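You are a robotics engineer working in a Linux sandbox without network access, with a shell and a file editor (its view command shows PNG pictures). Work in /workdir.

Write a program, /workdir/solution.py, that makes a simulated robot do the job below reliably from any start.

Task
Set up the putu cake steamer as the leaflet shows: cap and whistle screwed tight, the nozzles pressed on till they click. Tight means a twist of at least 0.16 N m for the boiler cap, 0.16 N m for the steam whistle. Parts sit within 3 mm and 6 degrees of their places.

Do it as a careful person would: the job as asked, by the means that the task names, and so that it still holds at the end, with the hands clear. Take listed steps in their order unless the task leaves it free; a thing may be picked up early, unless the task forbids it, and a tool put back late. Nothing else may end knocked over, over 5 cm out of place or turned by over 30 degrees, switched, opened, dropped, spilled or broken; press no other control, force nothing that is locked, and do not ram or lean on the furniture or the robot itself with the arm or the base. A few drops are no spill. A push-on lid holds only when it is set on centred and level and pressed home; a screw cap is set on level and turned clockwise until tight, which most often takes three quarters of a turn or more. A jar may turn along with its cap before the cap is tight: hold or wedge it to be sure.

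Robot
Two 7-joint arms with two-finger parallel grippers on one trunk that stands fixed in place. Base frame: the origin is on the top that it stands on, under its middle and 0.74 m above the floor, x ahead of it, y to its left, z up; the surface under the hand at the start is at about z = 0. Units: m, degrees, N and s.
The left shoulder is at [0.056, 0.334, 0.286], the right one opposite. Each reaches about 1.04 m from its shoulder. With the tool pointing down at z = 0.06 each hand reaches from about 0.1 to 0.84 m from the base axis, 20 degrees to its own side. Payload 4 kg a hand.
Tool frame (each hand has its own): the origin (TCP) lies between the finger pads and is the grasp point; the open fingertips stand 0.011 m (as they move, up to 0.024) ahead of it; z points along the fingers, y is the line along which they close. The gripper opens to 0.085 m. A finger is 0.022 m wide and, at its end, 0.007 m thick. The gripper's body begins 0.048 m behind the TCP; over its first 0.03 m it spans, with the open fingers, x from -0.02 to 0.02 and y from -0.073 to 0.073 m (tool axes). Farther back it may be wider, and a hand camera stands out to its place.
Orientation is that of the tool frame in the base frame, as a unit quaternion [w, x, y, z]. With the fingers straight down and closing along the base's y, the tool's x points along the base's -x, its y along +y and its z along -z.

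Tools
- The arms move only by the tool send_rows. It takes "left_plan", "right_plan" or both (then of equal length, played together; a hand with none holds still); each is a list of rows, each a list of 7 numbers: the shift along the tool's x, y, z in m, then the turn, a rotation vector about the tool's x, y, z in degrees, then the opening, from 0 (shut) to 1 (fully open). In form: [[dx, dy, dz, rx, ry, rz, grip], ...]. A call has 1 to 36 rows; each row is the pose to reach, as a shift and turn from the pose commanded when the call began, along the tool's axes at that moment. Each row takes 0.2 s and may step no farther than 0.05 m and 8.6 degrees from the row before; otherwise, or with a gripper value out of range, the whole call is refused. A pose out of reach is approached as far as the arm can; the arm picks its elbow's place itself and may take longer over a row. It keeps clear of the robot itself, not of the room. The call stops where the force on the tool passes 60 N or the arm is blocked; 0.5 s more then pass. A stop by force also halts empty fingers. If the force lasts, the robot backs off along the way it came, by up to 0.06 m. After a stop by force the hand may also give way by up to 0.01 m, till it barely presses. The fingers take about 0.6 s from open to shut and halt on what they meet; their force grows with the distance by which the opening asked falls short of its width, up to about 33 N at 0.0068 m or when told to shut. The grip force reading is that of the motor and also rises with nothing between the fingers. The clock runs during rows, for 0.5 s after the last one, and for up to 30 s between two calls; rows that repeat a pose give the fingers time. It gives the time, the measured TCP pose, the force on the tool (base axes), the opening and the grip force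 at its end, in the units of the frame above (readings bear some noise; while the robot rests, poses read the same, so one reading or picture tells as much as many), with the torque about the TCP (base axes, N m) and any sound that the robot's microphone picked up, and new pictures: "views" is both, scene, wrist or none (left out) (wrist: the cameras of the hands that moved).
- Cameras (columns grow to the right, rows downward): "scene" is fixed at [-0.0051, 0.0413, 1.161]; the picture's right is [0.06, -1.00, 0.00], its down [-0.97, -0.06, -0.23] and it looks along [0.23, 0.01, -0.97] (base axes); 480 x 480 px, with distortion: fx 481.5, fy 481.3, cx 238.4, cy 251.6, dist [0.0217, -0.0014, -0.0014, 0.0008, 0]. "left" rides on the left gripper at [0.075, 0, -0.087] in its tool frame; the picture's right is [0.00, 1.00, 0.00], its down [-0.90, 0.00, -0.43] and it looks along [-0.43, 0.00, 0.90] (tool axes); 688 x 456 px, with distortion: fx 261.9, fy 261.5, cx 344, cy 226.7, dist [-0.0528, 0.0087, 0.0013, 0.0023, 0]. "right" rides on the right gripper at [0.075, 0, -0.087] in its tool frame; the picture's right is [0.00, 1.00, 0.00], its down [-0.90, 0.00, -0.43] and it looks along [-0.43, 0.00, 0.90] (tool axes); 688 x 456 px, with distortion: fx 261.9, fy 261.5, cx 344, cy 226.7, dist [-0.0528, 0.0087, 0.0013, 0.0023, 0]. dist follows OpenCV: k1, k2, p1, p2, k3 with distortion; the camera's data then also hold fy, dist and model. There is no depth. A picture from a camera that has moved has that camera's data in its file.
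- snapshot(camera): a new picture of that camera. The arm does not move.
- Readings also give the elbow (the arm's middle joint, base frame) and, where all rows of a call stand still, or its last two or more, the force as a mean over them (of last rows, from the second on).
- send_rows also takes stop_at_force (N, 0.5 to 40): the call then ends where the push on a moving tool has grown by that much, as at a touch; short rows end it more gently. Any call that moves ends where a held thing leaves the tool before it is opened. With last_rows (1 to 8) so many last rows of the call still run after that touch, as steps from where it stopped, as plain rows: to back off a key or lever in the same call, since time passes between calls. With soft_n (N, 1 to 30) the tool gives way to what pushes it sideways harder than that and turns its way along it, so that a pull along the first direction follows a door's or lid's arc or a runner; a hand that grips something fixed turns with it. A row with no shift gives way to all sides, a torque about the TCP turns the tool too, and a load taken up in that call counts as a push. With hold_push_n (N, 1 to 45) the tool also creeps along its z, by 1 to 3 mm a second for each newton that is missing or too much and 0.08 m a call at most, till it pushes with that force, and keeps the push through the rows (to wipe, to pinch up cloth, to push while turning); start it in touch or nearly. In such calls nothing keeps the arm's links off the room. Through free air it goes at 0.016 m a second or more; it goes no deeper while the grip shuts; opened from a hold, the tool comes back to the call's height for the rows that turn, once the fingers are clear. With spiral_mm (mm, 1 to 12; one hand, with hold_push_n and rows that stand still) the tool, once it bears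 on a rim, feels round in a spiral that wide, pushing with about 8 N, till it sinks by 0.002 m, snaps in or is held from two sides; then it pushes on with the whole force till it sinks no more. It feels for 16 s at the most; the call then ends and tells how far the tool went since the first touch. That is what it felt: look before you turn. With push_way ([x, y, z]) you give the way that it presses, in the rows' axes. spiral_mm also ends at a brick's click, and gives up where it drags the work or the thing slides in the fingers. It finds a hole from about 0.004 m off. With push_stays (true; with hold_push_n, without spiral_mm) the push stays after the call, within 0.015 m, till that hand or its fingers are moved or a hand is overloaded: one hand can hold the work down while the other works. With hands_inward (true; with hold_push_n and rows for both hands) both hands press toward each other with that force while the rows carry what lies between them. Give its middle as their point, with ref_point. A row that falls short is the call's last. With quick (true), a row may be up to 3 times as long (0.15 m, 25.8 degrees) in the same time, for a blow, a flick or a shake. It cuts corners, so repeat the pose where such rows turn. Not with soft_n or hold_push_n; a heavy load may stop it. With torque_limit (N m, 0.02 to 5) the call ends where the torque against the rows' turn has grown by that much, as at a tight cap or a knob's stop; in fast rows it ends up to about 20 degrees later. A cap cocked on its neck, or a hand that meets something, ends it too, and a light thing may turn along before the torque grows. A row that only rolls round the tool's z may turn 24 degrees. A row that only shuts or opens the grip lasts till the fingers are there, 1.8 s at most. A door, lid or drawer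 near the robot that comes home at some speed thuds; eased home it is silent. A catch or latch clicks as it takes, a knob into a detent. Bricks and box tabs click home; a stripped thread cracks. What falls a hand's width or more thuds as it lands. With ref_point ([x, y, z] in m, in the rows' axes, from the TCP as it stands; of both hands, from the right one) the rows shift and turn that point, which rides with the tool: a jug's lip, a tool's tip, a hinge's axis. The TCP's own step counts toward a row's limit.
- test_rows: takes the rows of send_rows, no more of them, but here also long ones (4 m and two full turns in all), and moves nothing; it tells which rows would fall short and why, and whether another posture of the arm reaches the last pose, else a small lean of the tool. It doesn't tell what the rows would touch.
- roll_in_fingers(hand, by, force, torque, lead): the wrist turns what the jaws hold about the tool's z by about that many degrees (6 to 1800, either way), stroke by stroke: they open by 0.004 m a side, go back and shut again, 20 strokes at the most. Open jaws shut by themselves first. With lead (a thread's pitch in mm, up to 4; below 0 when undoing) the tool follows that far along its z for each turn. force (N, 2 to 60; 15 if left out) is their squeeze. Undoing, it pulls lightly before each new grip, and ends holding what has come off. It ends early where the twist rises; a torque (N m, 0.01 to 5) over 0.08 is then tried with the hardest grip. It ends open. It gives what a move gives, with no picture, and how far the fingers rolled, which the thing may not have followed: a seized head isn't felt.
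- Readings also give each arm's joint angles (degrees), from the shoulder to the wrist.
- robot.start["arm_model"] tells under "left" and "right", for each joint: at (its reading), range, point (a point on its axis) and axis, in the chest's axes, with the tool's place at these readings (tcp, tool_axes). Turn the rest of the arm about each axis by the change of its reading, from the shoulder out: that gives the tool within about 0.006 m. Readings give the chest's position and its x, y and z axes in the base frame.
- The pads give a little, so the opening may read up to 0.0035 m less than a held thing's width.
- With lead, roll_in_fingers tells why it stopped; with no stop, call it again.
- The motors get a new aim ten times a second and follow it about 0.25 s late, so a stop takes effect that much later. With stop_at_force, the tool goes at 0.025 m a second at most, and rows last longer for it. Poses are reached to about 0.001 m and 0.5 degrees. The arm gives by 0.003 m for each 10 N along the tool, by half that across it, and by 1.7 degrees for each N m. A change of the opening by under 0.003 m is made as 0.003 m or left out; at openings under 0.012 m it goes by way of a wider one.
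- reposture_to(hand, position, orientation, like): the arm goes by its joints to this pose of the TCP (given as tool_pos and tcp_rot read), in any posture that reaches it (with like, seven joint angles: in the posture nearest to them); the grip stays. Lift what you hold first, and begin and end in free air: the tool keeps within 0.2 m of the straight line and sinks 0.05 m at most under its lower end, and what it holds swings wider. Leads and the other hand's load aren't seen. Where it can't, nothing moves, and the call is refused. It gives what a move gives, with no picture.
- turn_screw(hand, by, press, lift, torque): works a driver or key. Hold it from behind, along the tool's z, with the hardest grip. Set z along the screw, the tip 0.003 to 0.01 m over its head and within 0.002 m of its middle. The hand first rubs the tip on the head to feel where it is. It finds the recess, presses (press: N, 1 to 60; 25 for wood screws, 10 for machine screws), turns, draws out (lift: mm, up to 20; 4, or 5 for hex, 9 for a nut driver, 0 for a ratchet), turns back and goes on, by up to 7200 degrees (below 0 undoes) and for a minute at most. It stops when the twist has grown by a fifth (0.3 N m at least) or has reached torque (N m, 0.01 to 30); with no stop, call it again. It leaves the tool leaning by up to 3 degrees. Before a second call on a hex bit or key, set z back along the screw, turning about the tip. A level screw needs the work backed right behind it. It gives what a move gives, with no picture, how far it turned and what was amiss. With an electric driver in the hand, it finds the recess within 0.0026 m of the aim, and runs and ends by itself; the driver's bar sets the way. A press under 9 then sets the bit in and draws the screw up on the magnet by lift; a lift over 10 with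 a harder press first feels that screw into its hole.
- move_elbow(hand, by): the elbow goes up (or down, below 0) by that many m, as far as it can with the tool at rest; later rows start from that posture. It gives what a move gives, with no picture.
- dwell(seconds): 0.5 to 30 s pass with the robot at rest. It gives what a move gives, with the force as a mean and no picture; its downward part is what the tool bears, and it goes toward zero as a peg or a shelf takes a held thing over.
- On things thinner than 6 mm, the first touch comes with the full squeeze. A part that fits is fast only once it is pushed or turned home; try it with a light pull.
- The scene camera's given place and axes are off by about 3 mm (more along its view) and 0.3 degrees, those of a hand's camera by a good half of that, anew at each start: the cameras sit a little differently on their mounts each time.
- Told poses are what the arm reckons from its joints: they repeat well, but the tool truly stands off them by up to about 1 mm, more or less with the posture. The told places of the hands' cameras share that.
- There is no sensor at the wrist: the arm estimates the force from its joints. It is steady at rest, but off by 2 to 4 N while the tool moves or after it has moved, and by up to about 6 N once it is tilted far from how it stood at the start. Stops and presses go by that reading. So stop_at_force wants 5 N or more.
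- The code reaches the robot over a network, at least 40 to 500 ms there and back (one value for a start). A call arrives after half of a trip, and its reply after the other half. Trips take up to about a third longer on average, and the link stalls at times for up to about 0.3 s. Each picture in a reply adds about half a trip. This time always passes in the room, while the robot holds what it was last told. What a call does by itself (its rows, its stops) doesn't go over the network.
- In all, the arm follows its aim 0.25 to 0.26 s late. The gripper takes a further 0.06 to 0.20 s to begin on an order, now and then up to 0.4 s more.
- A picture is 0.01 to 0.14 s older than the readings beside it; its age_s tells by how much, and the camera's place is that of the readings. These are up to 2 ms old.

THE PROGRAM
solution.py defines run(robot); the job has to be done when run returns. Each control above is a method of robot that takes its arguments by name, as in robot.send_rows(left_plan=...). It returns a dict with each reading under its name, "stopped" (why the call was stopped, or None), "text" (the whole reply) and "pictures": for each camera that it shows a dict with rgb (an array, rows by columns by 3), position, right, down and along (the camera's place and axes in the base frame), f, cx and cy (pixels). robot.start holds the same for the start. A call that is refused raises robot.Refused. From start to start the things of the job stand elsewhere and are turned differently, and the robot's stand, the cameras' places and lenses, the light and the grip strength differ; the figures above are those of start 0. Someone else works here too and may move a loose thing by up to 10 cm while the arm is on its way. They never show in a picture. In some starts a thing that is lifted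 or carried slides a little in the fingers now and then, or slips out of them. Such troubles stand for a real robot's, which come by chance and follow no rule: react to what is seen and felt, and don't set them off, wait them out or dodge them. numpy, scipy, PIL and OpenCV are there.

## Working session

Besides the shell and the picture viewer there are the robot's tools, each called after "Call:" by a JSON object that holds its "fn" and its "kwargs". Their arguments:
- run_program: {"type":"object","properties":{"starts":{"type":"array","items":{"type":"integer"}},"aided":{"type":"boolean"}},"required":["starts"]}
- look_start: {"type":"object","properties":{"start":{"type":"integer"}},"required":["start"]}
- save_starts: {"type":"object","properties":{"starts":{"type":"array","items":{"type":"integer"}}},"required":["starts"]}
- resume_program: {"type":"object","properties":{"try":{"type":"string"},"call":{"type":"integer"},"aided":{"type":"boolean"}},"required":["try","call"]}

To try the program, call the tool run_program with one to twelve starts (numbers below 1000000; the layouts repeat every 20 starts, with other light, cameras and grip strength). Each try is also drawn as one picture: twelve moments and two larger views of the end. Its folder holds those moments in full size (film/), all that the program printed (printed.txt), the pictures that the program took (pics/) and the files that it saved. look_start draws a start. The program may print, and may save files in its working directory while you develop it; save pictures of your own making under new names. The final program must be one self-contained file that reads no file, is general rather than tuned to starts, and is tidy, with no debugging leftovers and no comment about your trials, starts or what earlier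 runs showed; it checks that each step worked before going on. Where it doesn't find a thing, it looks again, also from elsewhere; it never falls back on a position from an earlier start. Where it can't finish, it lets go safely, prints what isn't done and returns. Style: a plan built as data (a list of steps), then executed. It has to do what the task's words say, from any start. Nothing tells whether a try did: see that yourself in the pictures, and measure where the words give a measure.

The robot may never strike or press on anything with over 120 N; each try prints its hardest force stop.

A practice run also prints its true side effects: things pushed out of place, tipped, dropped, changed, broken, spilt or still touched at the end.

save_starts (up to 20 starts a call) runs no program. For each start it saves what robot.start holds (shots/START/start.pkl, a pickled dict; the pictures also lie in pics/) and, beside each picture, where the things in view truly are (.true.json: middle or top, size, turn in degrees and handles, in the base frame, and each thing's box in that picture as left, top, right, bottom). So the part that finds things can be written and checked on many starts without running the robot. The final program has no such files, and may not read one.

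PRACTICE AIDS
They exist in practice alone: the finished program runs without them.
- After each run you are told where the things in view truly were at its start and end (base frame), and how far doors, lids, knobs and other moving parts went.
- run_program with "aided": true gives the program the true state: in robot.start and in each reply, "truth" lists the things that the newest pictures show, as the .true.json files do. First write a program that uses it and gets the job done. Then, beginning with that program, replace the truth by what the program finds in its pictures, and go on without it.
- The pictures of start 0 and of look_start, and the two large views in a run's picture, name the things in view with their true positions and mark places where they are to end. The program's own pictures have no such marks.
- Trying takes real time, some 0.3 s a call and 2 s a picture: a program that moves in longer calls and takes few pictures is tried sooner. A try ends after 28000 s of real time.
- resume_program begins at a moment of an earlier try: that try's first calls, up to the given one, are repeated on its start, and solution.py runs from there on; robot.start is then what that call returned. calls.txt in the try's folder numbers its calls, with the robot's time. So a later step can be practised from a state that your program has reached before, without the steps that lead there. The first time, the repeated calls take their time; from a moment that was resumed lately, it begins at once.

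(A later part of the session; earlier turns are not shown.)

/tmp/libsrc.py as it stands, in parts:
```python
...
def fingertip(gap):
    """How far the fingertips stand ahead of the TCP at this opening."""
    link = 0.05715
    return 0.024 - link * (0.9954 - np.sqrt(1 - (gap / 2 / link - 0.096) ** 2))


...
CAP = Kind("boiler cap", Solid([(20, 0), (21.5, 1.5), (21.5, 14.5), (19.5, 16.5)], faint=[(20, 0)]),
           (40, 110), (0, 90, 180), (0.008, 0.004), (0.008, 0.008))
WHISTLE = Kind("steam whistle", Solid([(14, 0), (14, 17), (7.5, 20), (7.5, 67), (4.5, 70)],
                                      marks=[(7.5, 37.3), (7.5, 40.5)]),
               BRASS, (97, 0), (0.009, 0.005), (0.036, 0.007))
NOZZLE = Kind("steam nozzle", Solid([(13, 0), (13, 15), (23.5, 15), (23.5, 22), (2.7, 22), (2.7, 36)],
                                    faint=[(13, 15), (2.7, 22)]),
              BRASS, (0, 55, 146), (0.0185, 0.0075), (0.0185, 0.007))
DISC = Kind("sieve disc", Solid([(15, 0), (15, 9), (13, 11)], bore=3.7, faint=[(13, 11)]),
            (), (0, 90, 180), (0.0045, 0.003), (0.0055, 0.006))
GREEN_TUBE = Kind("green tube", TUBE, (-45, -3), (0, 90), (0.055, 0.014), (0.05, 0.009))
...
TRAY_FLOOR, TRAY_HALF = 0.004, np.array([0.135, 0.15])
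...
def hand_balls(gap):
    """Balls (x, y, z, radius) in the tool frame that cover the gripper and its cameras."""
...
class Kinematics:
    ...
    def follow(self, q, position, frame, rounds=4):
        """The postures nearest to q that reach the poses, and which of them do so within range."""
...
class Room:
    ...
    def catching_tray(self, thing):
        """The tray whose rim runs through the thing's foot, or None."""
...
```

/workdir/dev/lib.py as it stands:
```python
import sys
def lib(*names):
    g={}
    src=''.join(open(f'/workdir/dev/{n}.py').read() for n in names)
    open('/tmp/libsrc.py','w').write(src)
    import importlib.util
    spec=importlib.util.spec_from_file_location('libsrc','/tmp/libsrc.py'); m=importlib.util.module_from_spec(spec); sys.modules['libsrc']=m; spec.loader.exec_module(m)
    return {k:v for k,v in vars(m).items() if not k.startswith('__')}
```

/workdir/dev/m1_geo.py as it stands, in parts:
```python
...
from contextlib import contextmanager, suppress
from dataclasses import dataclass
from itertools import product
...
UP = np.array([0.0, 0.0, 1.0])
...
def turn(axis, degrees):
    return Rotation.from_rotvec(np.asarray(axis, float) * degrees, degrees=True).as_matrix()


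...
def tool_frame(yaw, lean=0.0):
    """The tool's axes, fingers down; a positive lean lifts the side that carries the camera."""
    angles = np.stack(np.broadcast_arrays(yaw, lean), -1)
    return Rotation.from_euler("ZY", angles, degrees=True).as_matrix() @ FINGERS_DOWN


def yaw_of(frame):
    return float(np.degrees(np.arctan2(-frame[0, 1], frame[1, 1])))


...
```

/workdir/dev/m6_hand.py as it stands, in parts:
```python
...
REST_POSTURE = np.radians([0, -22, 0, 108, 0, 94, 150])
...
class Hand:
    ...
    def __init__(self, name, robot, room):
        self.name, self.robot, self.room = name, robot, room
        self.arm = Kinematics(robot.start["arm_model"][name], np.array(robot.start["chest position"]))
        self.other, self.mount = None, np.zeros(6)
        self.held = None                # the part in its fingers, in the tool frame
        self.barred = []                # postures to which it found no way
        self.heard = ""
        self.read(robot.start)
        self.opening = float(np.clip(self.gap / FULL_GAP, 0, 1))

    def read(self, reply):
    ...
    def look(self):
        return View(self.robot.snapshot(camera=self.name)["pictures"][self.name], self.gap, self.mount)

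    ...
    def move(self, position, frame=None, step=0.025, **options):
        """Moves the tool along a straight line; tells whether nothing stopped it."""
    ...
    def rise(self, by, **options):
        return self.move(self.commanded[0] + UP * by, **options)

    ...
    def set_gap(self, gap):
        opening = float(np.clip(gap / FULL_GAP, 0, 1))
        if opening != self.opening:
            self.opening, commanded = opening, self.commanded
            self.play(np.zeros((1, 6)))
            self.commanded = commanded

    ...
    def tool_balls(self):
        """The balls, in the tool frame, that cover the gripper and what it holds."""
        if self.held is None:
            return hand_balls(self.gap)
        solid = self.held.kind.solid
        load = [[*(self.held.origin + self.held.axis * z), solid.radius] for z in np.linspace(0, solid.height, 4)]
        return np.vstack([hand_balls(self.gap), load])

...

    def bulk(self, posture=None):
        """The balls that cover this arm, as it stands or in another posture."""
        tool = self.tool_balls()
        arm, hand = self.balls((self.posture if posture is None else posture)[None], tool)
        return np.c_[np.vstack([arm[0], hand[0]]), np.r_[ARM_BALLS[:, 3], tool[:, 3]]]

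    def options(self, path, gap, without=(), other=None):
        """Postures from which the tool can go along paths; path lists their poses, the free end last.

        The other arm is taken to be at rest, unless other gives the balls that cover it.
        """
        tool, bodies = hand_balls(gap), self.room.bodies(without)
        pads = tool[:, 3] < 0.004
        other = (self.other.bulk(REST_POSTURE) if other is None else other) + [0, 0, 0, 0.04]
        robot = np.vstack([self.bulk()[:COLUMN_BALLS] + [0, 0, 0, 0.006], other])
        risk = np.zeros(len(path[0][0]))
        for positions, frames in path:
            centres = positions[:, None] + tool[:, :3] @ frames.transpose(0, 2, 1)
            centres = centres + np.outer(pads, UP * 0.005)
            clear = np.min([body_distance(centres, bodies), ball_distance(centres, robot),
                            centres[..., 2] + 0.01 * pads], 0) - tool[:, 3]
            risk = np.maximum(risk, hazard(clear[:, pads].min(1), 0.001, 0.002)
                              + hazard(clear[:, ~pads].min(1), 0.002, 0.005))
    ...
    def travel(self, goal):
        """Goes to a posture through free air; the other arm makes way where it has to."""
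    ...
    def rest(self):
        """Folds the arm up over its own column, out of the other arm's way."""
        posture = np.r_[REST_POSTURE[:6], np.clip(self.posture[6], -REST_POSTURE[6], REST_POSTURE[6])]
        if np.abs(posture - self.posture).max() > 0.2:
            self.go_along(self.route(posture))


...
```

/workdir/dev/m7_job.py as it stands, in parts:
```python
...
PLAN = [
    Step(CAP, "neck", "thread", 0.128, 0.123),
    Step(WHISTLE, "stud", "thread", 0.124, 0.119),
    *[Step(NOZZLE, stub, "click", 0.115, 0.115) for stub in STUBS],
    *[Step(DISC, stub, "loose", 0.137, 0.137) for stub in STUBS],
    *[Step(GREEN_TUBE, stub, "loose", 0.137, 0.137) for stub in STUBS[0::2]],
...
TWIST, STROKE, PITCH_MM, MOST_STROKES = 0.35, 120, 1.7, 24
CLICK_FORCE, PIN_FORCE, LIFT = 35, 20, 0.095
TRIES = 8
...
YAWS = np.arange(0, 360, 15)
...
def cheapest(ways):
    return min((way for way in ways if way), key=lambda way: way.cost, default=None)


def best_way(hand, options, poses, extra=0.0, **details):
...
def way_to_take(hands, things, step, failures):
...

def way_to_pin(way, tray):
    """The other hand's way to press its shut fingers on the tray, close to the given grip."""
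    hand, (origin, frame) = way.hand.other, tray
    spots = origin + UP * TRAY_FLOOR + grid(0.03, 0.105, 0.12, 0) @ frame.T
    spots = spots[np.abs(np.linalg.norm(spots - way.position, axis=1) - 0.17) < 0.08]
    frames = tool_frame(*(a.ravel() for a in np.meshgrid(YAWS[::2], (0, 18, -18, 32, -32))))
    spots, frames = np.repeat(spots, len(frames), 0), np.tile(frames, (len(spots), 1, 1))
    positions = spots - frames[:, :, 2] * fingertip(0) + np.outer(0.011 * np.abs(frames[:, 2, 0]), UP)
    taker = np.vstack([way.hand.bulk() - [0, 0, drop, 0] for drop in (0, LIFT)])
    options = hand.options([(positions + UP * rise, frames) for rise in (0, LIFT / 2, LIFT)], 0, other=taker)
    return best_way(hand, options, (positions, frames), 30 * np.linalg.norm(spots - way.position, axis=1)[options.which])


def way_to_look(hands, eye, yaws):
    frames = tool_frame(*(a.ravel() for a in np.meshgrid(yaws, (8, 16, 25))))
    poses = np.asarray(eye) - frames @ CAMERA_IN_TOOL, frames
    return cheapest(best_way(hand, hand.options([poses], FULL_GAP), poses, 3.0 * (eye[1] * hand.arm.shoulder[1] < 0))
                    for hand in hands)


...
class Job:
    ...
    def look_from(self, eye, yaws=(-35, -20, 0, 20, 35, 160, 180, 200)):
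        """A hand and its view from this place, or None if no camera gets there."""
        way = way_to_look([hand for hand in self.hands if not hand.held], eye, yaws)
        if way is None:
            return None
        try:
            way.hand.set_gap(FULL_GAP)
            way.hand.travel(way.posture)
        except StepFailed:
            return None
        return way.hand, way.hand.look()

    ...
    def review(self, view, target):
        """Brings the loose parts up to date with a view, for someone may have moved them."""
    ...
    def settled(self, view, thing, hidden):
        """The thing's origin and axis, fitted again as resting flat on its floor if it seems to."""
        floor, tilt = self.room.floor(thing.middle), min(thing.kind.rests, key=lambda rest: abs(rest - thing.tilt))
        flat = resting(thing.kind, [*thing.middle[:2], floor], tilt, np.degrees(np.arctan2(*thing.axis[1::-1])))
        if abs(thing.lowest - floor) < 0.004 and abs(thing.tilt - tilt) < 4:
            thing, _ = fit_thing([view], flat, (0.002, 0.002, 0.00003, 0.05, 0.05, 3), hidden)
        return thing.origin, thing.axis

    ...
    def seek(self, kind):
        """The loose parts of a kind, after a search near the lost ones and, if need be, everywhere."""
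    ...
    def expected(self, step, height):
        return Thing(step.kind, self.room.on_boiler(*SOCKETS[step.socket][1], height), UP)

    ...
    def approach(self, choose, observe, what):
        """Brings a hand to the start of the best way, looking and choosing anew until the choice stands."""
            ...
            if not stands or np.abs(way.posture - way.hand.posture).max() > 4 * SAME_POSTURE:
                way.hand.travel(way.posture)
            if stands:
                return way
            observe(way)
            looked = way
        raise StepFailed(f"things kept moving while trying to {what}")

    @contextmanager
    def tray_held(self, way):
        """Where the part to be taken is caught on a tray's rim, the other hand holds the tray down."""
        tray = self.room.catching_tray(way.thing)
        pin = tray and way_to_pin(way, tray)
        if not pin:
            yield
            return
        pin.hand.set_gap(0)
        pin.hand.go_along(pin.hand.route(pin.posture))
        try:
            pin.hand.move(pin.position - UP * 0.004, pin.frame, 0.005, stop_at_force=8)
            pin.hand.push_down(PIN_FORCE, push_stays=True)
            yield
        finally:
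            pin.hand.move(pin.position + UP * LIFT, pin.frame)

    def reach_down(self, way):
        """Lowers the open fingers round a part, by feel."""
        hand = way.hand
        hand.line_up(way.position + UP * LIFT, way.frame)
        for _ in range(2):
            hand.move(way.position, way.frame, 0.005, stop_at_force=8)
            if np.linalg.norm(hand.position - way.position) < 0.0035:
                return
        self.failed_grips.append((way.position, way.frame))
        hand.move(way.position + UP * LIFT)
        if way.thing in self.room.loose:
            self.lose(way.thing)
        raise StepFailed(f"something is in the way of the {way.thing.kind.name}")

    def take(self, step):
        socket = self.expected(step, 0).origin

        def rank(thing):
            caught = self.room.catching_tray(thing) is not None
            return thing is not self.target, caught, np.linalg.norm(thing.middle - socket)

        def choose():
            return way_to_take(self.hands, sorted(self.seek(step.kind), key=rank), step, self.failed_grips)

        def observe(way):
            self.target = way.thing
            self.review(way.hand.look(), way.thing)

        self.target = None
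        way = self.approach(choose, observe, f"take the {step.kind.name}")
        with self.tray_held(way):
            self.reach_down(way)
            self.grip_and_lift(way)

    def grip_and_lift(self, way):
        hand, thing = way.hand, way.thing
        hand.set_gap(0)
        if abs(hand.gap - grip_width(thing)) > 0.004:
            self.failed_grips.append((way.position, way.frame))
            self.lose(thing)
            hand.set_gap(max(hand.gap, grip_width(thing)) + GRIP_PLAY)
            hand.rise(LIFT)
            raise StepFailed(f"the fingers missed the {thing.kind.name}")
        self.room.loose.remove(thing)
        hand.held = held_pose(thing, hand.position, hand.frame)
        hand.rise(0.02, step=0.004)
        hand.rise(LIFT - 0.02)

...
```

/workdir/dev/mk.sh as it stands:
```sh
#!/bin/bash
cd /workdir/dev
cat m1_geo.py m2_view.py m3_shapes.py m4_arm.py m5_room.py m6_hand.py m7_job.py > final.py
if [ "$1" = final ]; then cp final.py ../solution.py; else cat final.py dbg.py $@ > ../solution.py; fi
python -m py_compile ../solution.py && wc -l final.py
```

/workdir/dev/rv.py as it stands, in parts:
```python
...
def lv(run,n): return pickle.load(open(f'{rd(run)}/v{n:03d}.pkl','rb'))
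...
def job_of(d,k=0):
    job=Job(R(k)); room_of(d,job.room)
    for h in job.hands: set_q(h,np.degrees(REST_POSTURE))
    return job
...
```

View /tmp/a.png

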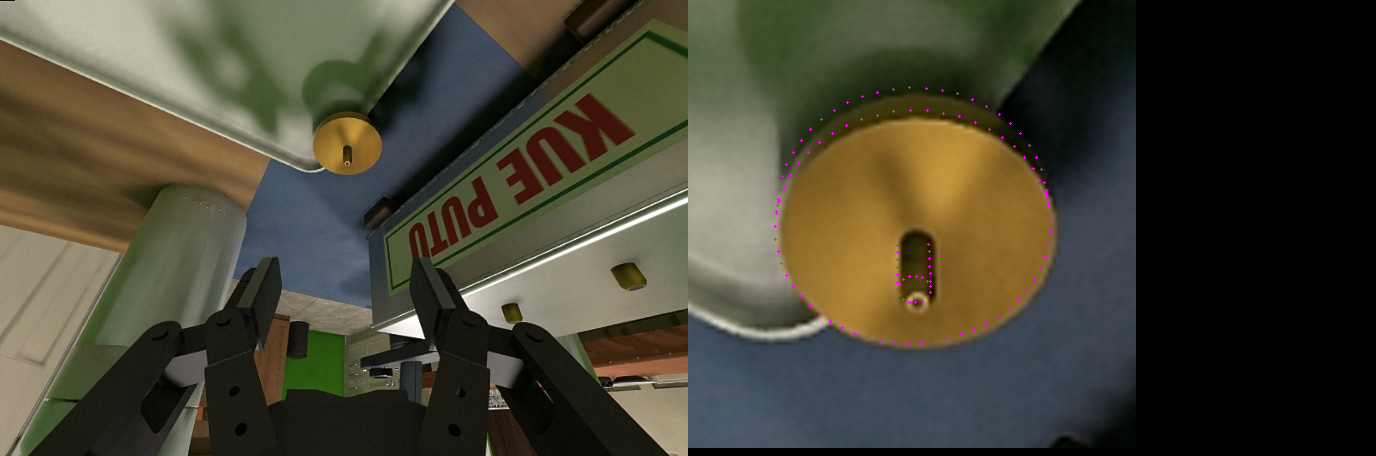

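```bash
cd /workdir/dev; python - <<'E'
s=open('m6_hand.py').read()
s=s.replace('''    def options(self, path, gap, without=(), other=None):
        """Postures from which the tool can go along paths; path lists their poses, the free end last.

        The other arm is taken to be at rest, unless other gives the balls that cover it.
        """
''','''    def options(self, path, gap, without=()):
        """Postures from which the tool can go along paths; path lists their poses, the free end last."""
''')
s=s.replace("""        other = (self.other.bulk(REST_POSTURE) if other is None else other) + [0, 0, 0, 0.04]
""","""        other = self.other.bulk(REST_POSTURE) + [0, 0, 0, 0.04] if self.other.post is None else self.other.post
""")
s=s.replace("""        self.barred = []  ""","""        self.post = None                # the balls that cover it while it has to stay at the work
        self.barred = []  """)
s=s.replace("""        if np.abs(posture - self.posture).max() > 0.2:
""","""        if self.post is None and np.abs(posture - self.posture).max() > 0.2:
""")
s=s.replace('''    def bulk(self, posture=None):
        """The balls that cover this arm, as it stands or in another posture."""
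        tool = self.tool_balls()
''','''    def bulk(self, posture=None, gap=None):
        """The balls that cover this arm, as it stands or in another posture."""
        tool = self.tool_balls() if gap is None else hand_balls(gap)
''')
open('m6_hand.py','w').write(s)
s=open('m7_job.py').read()
a=s.index("def way_to_pin("); b=s.index("def way_to_look(")
s=s[:a]+'''def ways_to_pin(hand, thing, tray):
    """For each direction from a part, the best way to press the shut fingers on its tray close to it."""
    for heading in range(0, 360, 30):
        spots = thing.middle * [1, 1, 0] + np.outer(np.arange(0.04, 0.14, 0.012), turn(UP, heading)[:, 0])
        spots = spots[(np.abs((spots - tray[0]) @ tray[1])[:, :2] < TRAY_HALF - 0.015).all(1)] + UP * TRAY_FLOOR
        frames = tool_frame(*(a.ravel() for a in np.meshgrid(YAWS, (0, 15, -15, 30, -30, 42, -42))))
        frames = frames[frames[:, :, 2] @ turn(UP, heading)[:, 0] < 0.01]
        spots, frames = np.repeat(spots, len(frames), 0), np.tile(frames, (len(spots), 1, 1))
        if len(spots):
            positions = spots - frames[:, :, 2] * fingertip(0) + np.outer(0.011 * np.abs(frames[:, 2, 0]), UP)
            options = hand.options([(positions + UP * rise, frames) for rise in (0, LIFT / 2, LIFT)], 0)
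            near, wrist = (np.linalg.norm((points - thing.middle)[options.which, :2], axis=1)
                           for points in (spots, spots - frames[:, :, 2] * 0.15))
            yield best_way(hand, options, (positions, frames), 60 * near - 30 * wrist)


def way_to_pin(hands, thing, step, tray):
    """A way to hold a tray down that leaves the other hand room to take a part off it."""
    plans = []
    for pin in filter(None, (way for hand in hands for way in ways_to_pin(hand, thing, tray))):
        pressing = pin.hand.arm.follow(pin.posture[None], pin.position[None], pin.frame[None], 8)[0][0]
        pin.hand.post = pin.hand.bulk(pressing, 0) + [0, 0, 0, 0.008]
        take = way_to_take([pin.hand.other], [thing], step, [])
        pin.hand.post = None
        if take:
            plans.append(replace(pin, cost=pin.cost + take.cost / 2))
    return cheapest(plans)


'''+s[b:]
a=s.index("    @contextmanager"); b=s.index("    def reach_down(")
s=s[:a]+'''    @contextmanager
    def tray_held(self, pin):
        """One hand holds a tray down meanwhile."""
        hand = pin.hand
        hand.other.rest()
        hand.set_gap(0)
        hand.travel(pin.posture)
        try:
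            hand.move(pin.position - UP * 0.004, pin.frame, 0.005, stop_at_force=8)
            hand.rise(-PIN_SQUEEZE, step=0.002)
            hand.post = hand.bulk() + [0, 0, 0, 0.008]
            yield
        finally:
            hand.post = None
            hand.move(pin.position + UP * LIFT, pin.frame)

'''+s[b:]
s=s.replace("CLICK_FORCE, PIN_FORCE, LIFT = 35, 20, 0.095","CLICK_FORCE, PIN_SQUEEZE, LIFT = 35, 0.008, 0.095")
a=s.index("    def take(self"); b=s.index("    def grip_and_lift(")
s=s[:a]+'''    def take(self, step):
        """Takes a part for the step. One that is caught on a tray's rim comes last, with the tray held."""
        things = self.seek(step.kind)
        if all(map(self.room.catching_tray, things)):
            if pin := way_to_pin(self.hands, things[0], step, self.room.catching_tray(things[0])):
                with self.tray_held(pin):
                    return self.take_with([pin.hand.other], step)
        return self.take_with(self.hands, step)

    def take_with(self, hands, step):
        socket = self.expected(step, 0).origin

        def choose():
            things = self.seek(step.kind)
            things = [thing for thing in things if not self.room.catching_tray(thing)] or things[:1]
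            things.sort(key=lambda thing: (thing is not self.target, np.linalg.norm(thing.middle - socket)))
            return way_to_take(hands, things, step, self.failed_grips)

        def observe(way):
            self.target = way.thing
            self.review(way.hand.look(), way.thing)

        self.target = None
        way = self.approach(choose, observe, f"take the {step.kind.name}")
        self.reach_down(way)
        self.grip_and_lift(way)

'''+s[b:]
s=s.replace("""        if abs(thing.lowest - floor) < 0.004 and abs(thing.tilt - tilt) < 4:
""","""        if abs(thing.lowest - floor) < 0.004 and abs(thing.tilt - tilt) < 4 and not self.room.catching_tray(thing):
""")
s=s.replace("way_to_look([hand for hand in self.hands if not hand.held], eye, yaws)","way_to_look([hand for hand in self.hands if not hand.held and hand.post is None], eye, yaws)")
open('m7_job.py','w').write(s)
s=open('m1_geo.py').read()
s=s.replace("import dataclass","import dataclass, replace")
open('m1_geo.py','w').write(s)
E
./mk.sh; cat > /tmp/a.py <<'E'
import sys; sys.path.insert(0,'/workdir/dev')
from rv import *
lean=lambda f: round(float(np.degrees(np.arctan2(f[2,0],-f[2,2]))))
for k,gone in ((1,(CAP,WHISTLE,NOZZLE,DISC,GREEN_TUBE)),(5,(CAP,WHISTLE,NOZZLE))):
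    d=lv(f'018_start{k}',6); job=job_of(d,k); room=job.room; t=[t for t in room.loose if room.catching_tray(t)][0]; step=[s for s in PLAN if s.kind is t.kind][-1]
    for clear in (0,1):
        if clear: room.loose=[x for x in room.loose if x is t or x.kind not in gone]
        t0=time.time(); pin=way_to_pin(job.hands,t,step,room.catching_tray(t))
        if pin is None: print(k,'none',time.time()-t0); continue
        pin.hand.post=pin.hand.bulk(pin.hand.arm.follow(pin.posture[None], pin.position[None], pin.frame[None], 8)[0][0],0)+[0,0,0,.008]; w=way_to_take([pin.hand.other],[t],step,[]); pin.hand.post=None
        print(k,pin.hand.name,pin.position+pin.frame[:,2]*0.024-t.origin,round(yaw_of(pin.frame)),lean(pin.frame),round(pin.cost,1),'take',round(yaw_of(w.frame)),lean(w.frame),round(w.cost,1),round(time.time()-t0))
E
python /tmp/a.py
```

```text
1749 final.py
1 left [-0.04   0.     0.007] 150 42 3.2 take 165 -28 3.4 5
1 left [-0.04   0.     0.007] 150 42 3.2 take 165 -28 3.4 4
5 none 3.0804827213287354
5 none 2.996811866760254
```

```bash
cd /workdir/dev && ls -la && cat mk.sh && wc -l m*.py final.py && ls ../runs | tail -8
```

```text
total 280
drwxr-xr-x 2 agent agent  4096 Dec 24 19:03 .
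drwxr-xr-x 8 agent agent  4096 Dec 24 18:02 ..
-rw-r--r-- 1 agent agent  1995 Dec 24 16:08 base.py
-rw-r--r-- 1 agent agent   485 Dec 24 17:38 data.py
-rw-r--r-- 1 agent agent  5206 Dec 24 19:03 dbg.py
-rw-r--r-- 1 agent agent   848 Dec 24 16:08 ex1.py
-rw-r--r-- 1 agent agent  2066 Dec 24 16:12 ex2.py
-rw-r--r-- 1 agent agent  2659 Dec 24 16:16 ex3.py
-rw-r--r-- 1 agent agent  1532 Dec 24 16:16 ex3b.py
-rw-r--r-- 1 agent agent  1201 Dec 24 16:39 ex4.py
-rw-r--r-- 1 agent agent  2086 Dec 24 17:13 ex5.py
-rw-r--r-- 1 agent agent  2142 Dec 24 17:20 ex6.py
-rw-r--r-- 1 agent agent  2718 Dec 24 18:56 ex7.py
-rw-r--r-- 1 agent agent   607 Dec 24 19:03 ex8.py
-rw-r--r-- 1 agent agent  3340 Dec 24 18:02 fake.py
-rw-r--r-- 1 agent agent 85600 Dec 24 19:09 final.py
-rw-r--r-- 1 agent agent   966 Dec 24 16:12 kin0.py
-rw-r--r-- 1 agent agent  2095 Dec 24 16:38 learn_boiler.py
-rw-r--r-- 1 agent agent  3853 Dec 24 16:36 learn_grip.py
-rw-r--r-- 1 agent agent   412 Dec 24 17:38 lib.py
-rw-r--r-- 1 agent agent  2606 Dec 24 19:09 m1_geo.py
-rw-r--r-- 1 agent agent 11251 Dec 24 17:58 m2_view.py
-rw-r--r-- 1 agent agent  9116 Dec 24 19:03 m3_shapes.py
-rw-r--r-- 1 agent agent  6828 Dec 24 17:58 m4_arm.py
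-rw-r--r-- 1 agent agent 15114 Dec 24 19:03 m5_room.py
-rw-r--r-- 1 agent agent 12766 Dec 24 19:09 m6_hand.py
-rw-r--r-- 1 agent agent 27919 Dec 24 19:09 m7_job.py
-rwxr-xr-x 1 agent agent   276 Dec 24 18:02 mk.sh
-rw-r--r-- 1 agent agent  1822 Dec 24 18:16 rv.py
-rw-r--r-- 1 agent agent  2090 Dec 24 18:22 t_find.py
-rw-r--r-- 1 agent agent  1096 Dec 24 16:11 tools.py
-rw-r--r-- 1 agent agent   765 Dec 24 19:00 vh.py
#!/bin/bash
cd /workdir/dev
cat m1_geo.py m2_view.py m3_shapes.py m4_arm.py m5_room.py m6_hand.py m7_job.py > final.py
if [ "$1" = final ]; then cp final.py ../solution.py; else cat final.py dbg.py $@ > ../solution.py; fi
python -m py_compile ../solution.py && wc -l final.py
    87 m1_geo.py
   223 m2_view.py
   187 m3_shapes.py
   120 m4_arm.py
   295 m5_room.py
   252 m6_hand.py
   585 m7_job.py
  1749 final.py
  3498 total
015_start0
016_start0
016_start1
016_start2
017_start1
017_start5
018_start1
018_start5
```

```bash
cd /workdir/dev && cat m1_geo.py m2*.py
```

```text
"""Sets up the putu cake steamer in the order of its leaflet.

The job is a list of steps (PLAN). Every part is a solid of revolution: it is found in the hand
cameras' pictures, fitted by its edges, taken, measured again in the fingers, put in its place by
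feel and then checked. All lengths are in metres and all angles in degrees unless named otherwise.
"""
import heapq
from contextlib import contextmanager, suppress
from dataclasses import dataclass, replace
from itertools import product

import cv2
import numpy as np
from scipy import ndimage, spatial
from scipy.spatial.transform import Rotation

HANDS = ("left", "right")
UP = np.array([0.0, 0.0, 1.0])
FINGERS_DOWN = np.diag([-1.0, 1.0, -1.0])


class StepFailed(Exception):
    """An action did not have the result that it should have."""


class Hopeless(StepFailed):
    """Trying again would not help."""


class Dropped(StepFailed):
    """A part has left the fingers."""

    def __init__(self, hand, thing):
        super().__init__(f"the {thing.kind.name} slipped out of the fingers")
        self.hand, self.thing = hand, thing


# ---------------------------------------------------------------- geometry

def unit(v):
    return v / np.maximum(np.linalg.norm(v, axis=-1, keepdims=True), 1e-12)


def turn(axis, degrees):
    return Rotation.from_rotvec(np.asarray(axis, float) * degrees, degrees=True).as_matrix()


def turn_between(a, b):
    """The shortest turn that takes direction a to direction b."""
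    normal = np.cross(a, b)
    if np.linalg.norm(normal) < 1e-9:
        normal = square_to(a)[0]
    return turn(unit(normal), angle_between(a, b))


def angle_between(a, b):
    return float(np.degrees(np.arccos(np.clip(np.dot(unit(a), unit(b)), -1, 1))))


def square_to(axis):
    """Two unit vectors square to the axis and to each other."""
    first = unit(np.cross(axis, [1.0, 0, 0] if abs(axis[0]) < 0.8 else [0, 1.0, 0]))
    return first, np.cross(axis, first)


def tool_frame(yaw, lean=0.0):
    """The tool's axes, fingers down; a positive lean lifts the side that carries the camera."""
    angles = np.stack(np.broadcast_arrays(yaw, lean), -1)
    return Rotation.from_euler("ZY", angles, degrees=True).as_matrix() @ FINGERS_DOWN


def yaw_of(frame):
    return float(np.degrees(np.arctan2(-frame[0, 1], frame[1, 1])))


def from_quaternion(q):
    return Rotation.from_quat([*q[1:], q[0]]).as_matrix()


def to_quaternion(frame):
    x, y, z, w = Rotation.from_matrix(frame).as_quat()
    return [float(w), float(x), float(y), float(z)]


def wrap(radians):
    return (radians + np.pi) % (2 * np.pi) - np.pi


# ---------------------------------------------------------------- pictures and edge fitting

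FULL_GAP, GRIP_PLAY = 0.085, 0.018
CAMERA_IN_TOOL = np.array([0.075, 0.0, -0.087])
CAMERA_AXES_IN_TOOL = np.array([[0, 1, 0], [-0.9027, 0, -0.4303], [-0.4303, 0, 0.9027]])


def fingertip(gap):
    """How far the fingertips stand ahead of the TCP at this opening."""
    link = 0.05715
    return 0.024 - link * (0.9954 - np.sqrt(1 - (gap / 2 / link - 0.096) ** 2))


def box_corners(xs, ys, zs):
    return [(x, y, z) for x in xs for y in ys for z in zs]


class View:
    """One picture of a hand's camera, with the pose and the opening of that hand."""

    def __init__(self, picture, gap, mount):
        self.rgb = picture["rgb"].astype(np.float32)
        self.lens = [picture["f"], picture["fy"], picture["cx"] - 0.5, picture["cy"] - 0.5, *picture["dist"]]
        told = np.array([picture[k] for k in ("right", "down", "along")])
        self.tool = Rotation.from_matrix(told.T @ CAMERA_AXES_IN_TOOL).as_matrix()
        self.tcp = np.array(picture["position"]) - self.tool @ CAMERA_IN_TOOL
        self.gap = gap
        smooth = cv2.GaussianBlur(self.rgb, (0, 0), 0.7)
        level = cv2.GaussianBlur(self.rgb.mean(2), (0, 0), 2) + 0.15 * np.percentile(self.rgb, 90)
        gx, gy = (cv2.Scharr(smooth, -1, i, 1 - i) / (32 * level[..., None]) for i in (1, 0))
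        self.tensor = np.dstack([(gx * gx).sum(2), (gx * gy).sum(2), (gy * gy).sum(2)])
        self.remount(mount)

    def remount(self, mount):
        """Applies the camera's shift and turn on its mount, both in the tool's axes."""
        self.eye = self.tcp + self.tool @ (CAMERA_IN_TOOL + mount[:3])
        self.axes = CAMERA_AXES_IN_TOOL @ (self.tool @ turn(mount[3:], 1)).T
        self.open = np.zeros(self.rgb.shape[:2], np.float32)
        self.open[3:-3, 3:-3] = 1
        for corners in self.gripper_blocks():
            hull = cv2.convexHull(self.project(self.tcp + np.array(corners) @ self.tool.T).astype(np.float32))
            cv2.fillConvexPoly(self.open, np.round(hull).astype(np.int32), 0)
        self.open = cv2.erode(self.open, np.ones((5, 5)))

    def gripper_blocks(self):
        half, tip = self.gap / 2, fingertip(self.gap)
        yield box_corners((-0.02, 0.02), (-0.07, 0.07), (-0.052, -0.075))
        for s in (-1, 1):
            joint = box_corners((-0.0195, 0.0195), (s * (half + 0.002), s * (half + 0.02)), [tip - 0.046])
            yield box_corners((-0.011, 0.011), (s * half, s * (half + 0.007)), (tip, tip - 0.038))
            yield box_corners((-0.008, 0.008), (s * half, s * (half + 0.015)), (tip - 0.004, tip - 0.046))
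            yield joint + box_corners((-0.0195, 0.0195), (s * 0.006, s * 0.06), [-0.078])
            yield box_corners((-0.014, 0.014), (s * (half + 0.005), s * (half + 0.036)), (tip - 0.04, -0.078))

    def project(self, points):
        f, fy, cx, cy, k1, k2, p1, p2, k3 = self.lens
        local = (points - self.eye) @ self.axes.T
        depth = np.maximum(local[..., 2], 0.4 * np.hypot(local[..., 0], local[..., 1]) + 1e-6)
        x, y = local[..., 0] / depth, local[..., 1] / depth
        r2 = x * x + y * y
        gain = 1 + r2 * (k1 + r2 * (k2 + r2 * k3))
        return np.stack([cx + f * (x * gain + 2 * p1 * x * y + p2 * (r2 + 2 * x * x)),
                         cy + fy * (y * gain + p1 * (r2 + 2 * y * y) + 2 * p2 * x * y)], -1)

    @staticmethod
    def sample(image, pixels, how=cv2.INTER_LINEAR):
        flat = pixels.reshape(-1, 2).astype(np.float32)
        rows = np.resize(flat, (len(flat) // 1024 + 1, 1024, 2))
        values = cv2.remap(image, rows, None, how).reshape(-1, *image.shape[2:])
        return values[:len(flat)].reshape(pixels.shape[:-1] + image.shape[2:])

    def sees(self, points):
        return self.sample(self.open, self.project(points)) > 0.99

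    def colours(self, points):
        return self.sample(self.rgb, self.project(points))

    def normals(self, points, tangents):
        along = unit(self.project(points + 1e-4 * tangents) - self.project(points))
        return np.stack([-along[..., 1], along[..., 0]], -1)

    def contrast(self, pixels, normals, how=cv2.INTER_LINEAR):
        """The picture's gradient along the normals, less the gradient square to them."""
        xx, xy, yy = np.moveaxis(self.sample(self.tensor, pixels, how), -1, 0)
        nx, ny = normals[..., 0], normals[..., 1]
        across = np.maximum(xx * nx * nx + 2 * xy * nx * ny + yy * ny * ny, 0)
        return np.sqrt(across) - np.sqrt(np.maximum(xx + yy - across, 0))

    def evidence(self, pixels, normals):
        """From 0 to 1: how clearly an edge with this normal runs through each pixel."""
        contrast = np.maximum(self.contrast(pixels, normals), 0) ** 2
        return contrast / (contrast + 0.04 ** 2)

    def trace(self, pixels, normals, reach):
        """The distance along each normal to the likeliest edge within reach, and its weight."""
        steps = np.arange(-reach - 0.5, reach + 0.6, 0.5)
        profile = self.contrast(pixels[:, None] + normals[:, None] * steps[:, None], normals[:, None],
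                                cv2.INTER_CUBIC)
        before, here, after = profile[:, :-2], profile[:, 1:-1], profile[:, 2:]
        peaks = np.where((here >= before) & (here > after) & (here > 0.02), here, 0)
        best = np.argmax(np.sqrt(peaks) * np.exp(-(steps[1:-1] / reach) ** 2), 1)
        a, b, c, peak = (v[np.arange(len(best)), best] for v in (before, here, after, peaks))
        offset = steps[1:-1][best] + 0.25 * (a - c) / np.minimum(a - 2 * b + c, -1e-9)
        return np.where(peak > 0, offset, 0), peak ** 2 / (peak ** 2 + 0.04 ** 2)


class Outline:
    """A shape given by straight edges that are always in sight."""

    def __init__(self, segments, spacing):
        runs = [np.linspace(a, b, int(np.linalg.norm(b - a) / spacing) + 2) for a, b in segments]
        self.points = np.vstack(runs)
        self.tangents = np.vstack([np.tile(unit(run[-1] - run[0]), (len(run), 1)) for run in runs])

    def edges(self, _eye):
        return self.points, self.tangents


def visible_edges(view, shape, origin, frame, hidden=None):
    """The shape's edge points and tangents that the view shows, in the shape's own axes."""
    points, tangents = shape.edges((view.eye - origin) @ frame)
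    if hidden is not False:
        placed = origin + points @ frame.T
        shown = view.sees(placed)
        if hidden:
            shown &= ~hidden(view, placed)
        points, tangents = points[shown], tangents[shown]
    return points, tangents


@dataclass
class Fit:
    values: np.ndarray
    support: float
    count: int


def fit_edges(views, bodies, spread, start=None, reaches=(3, 2, 1.5, 1.5), hidden=None):
    """Fits the values that place some shapes to the edges in the views.

    bodies(values, view) lists (shape, origin, frame); spread tells how far each value is expected
    to be from zero. hidden(view, points) marks points that something else covers; if it is False,
    not even the gripper does. The result's support is the share of the edges that were found.
    """
    spread = np.asarray(spread, float)
    values = np.zeros(len(spread)) if start is None else np.array(start, float)
    support, count = 0.0, 0
    for reach in reaches:
        misses, weights, slopes = [], [], []
        for view in views:
            nudged = [bodies(values + step, view) for step in np.diag(spread * 1e-3)]
            for i, (shape, origin, frame) in enumerate(bodies(values, view)):
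                points, tangents = visible_edges(view, shape, origin, frame, hidden)
                if len(points) == 0:
                    continue
                placed = origin + points @ frame.T
                pixels, normals = view.project(placed), view.normals(placed, tangents @ frame.T)
                miss, weight = view.trace(pixels, normals, reach)
                moved = view.project(np.array([n[i][1] + points @ n[i][2].T for n in nudged]))
                slopes.append(((moved - pixels) * normals).sum(2).T * 1e3)
                misses.append(miss)
                weights.append(weight)
        if not misses:
            return Fit(values, 0.0, 0)
        miss, weight, slope = np.concatenate(misses), np.concatenate(weights), np.vstack(slopes)
        step = np.zeros(len(spread))
        for width in (reach / 1.5, reach / 2.5, reach / 3):
            trust = weight / (1 + ((miss - slope @ step) / width) ** 2) ** 2
            step = np.linalg.solve(slope.T @ (slope * trust[:, None]) + np.eye(len(spread)),
                                   slope.T @ (miss * trust) - values / spread)
        values = values + step * spread
        support, count = float(np.mean(weight * np.exp(-((miss - slope @ step) / 0.9) ** 2))), len(miss)
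    return Fit(values, support, count)


def best_shift(views, bodies, shifts, hidden=None):
    """The shift of the shapes that lays most of their edges on edges in the views, and that share."""
    total, count = np.zeros(len(shifts)), 0
    for view in views:
        for shape, origin, frame in bodies(view):
            points, tangents = visible_edges(view, shape, origin, frame, hidden)
            if len(points):
                placed = origin + points @ frame.T
                normals = view.normals(placed, tangents @ frame.T)
                total += view.evidence(view.project(placed + shifts[:, None]), normals).sum(1)
                count += len(points)
    return shifts[total.argmax()], total.max() / max(count, 1)


def grid(step, *half_sizes):
    axes = [np.arange(-round(h / step), round(h / step) + 1) * step for h in half_sizes]
    return np.stack(np.meshgrid(*axes, indexing="ij"), -1).reshape(-1, len(axes))


# Straight edges of one half of the open gripper, in mm in the tool frame.
GRIPPER_EDGES = np.array([
    [[9.3, -42.5, 10.68], [-3.4, -42.5, 10.64]], [[-10.65, -42.5, -0.91], [-10.65, -42.5, -28.62]],
    [[10.84, -49.15, 5.88], [11.83, -48.6, -24.06]], [[11.08, -43.85, 5.95], [11.0, -43.96, -24.1]],
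    [[10.98, -49.69, -26.58], [11.41, -46.01, -26.75]], [[6.48, -56.21, -2.74], [7.01, -55.87, -21.39]],
    [[17.15, -28.92, -49.58], [16.93, -17.36, -62.96]], [[11.87, -73.65, -42.38], [11.71, -71.75, -59.01]],
    [[10.2, -14.35, -48.36], [10.25, -9.15, -48.39]], [[10.26, -6.21, -48.83], [10.07, -1.01, -50.12]]]) / 1000
GRIPPER = Outline(np.vstack([GRIPPER_EDGES, GRIPPER_EDGES * [1, -1, 1]]), 0.0015)


def find_mount(views):
    """How a hand's camera sits on its mount, from pictures that show the hand's open fingers."""
    def gripper(mount, view):
        back = turn(mount[3:], 1).T
        origin = CAMERA_IN_TOOL - back @ (CAMERA_IN_TOOL + mount[:3])
        return [(GRIPPER, view.tcp + view.tool @ origin, view.tool @ back)]

    shifts, votes = grid(0.0007, 0.0063, 0.0063, 0.0063), []
    for view in views:
        view.remount(np.zeros(6))
        shift, _ = best_shift([view], lambda v: gripper(np.zeros(6), v), shifts @ view.tool.T, False)
        votes.append(-shift @ view.tool)
    start = np.r_[np.median(votes, 0), 0, 0, 0]
    mount = fit_edges(views, gripper, [0.002] * 3 + [0.12] * 3, start, (4, 3, 2, 1.5), False).values
    for view in views:
        view.remount(mount)
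    return mount
```

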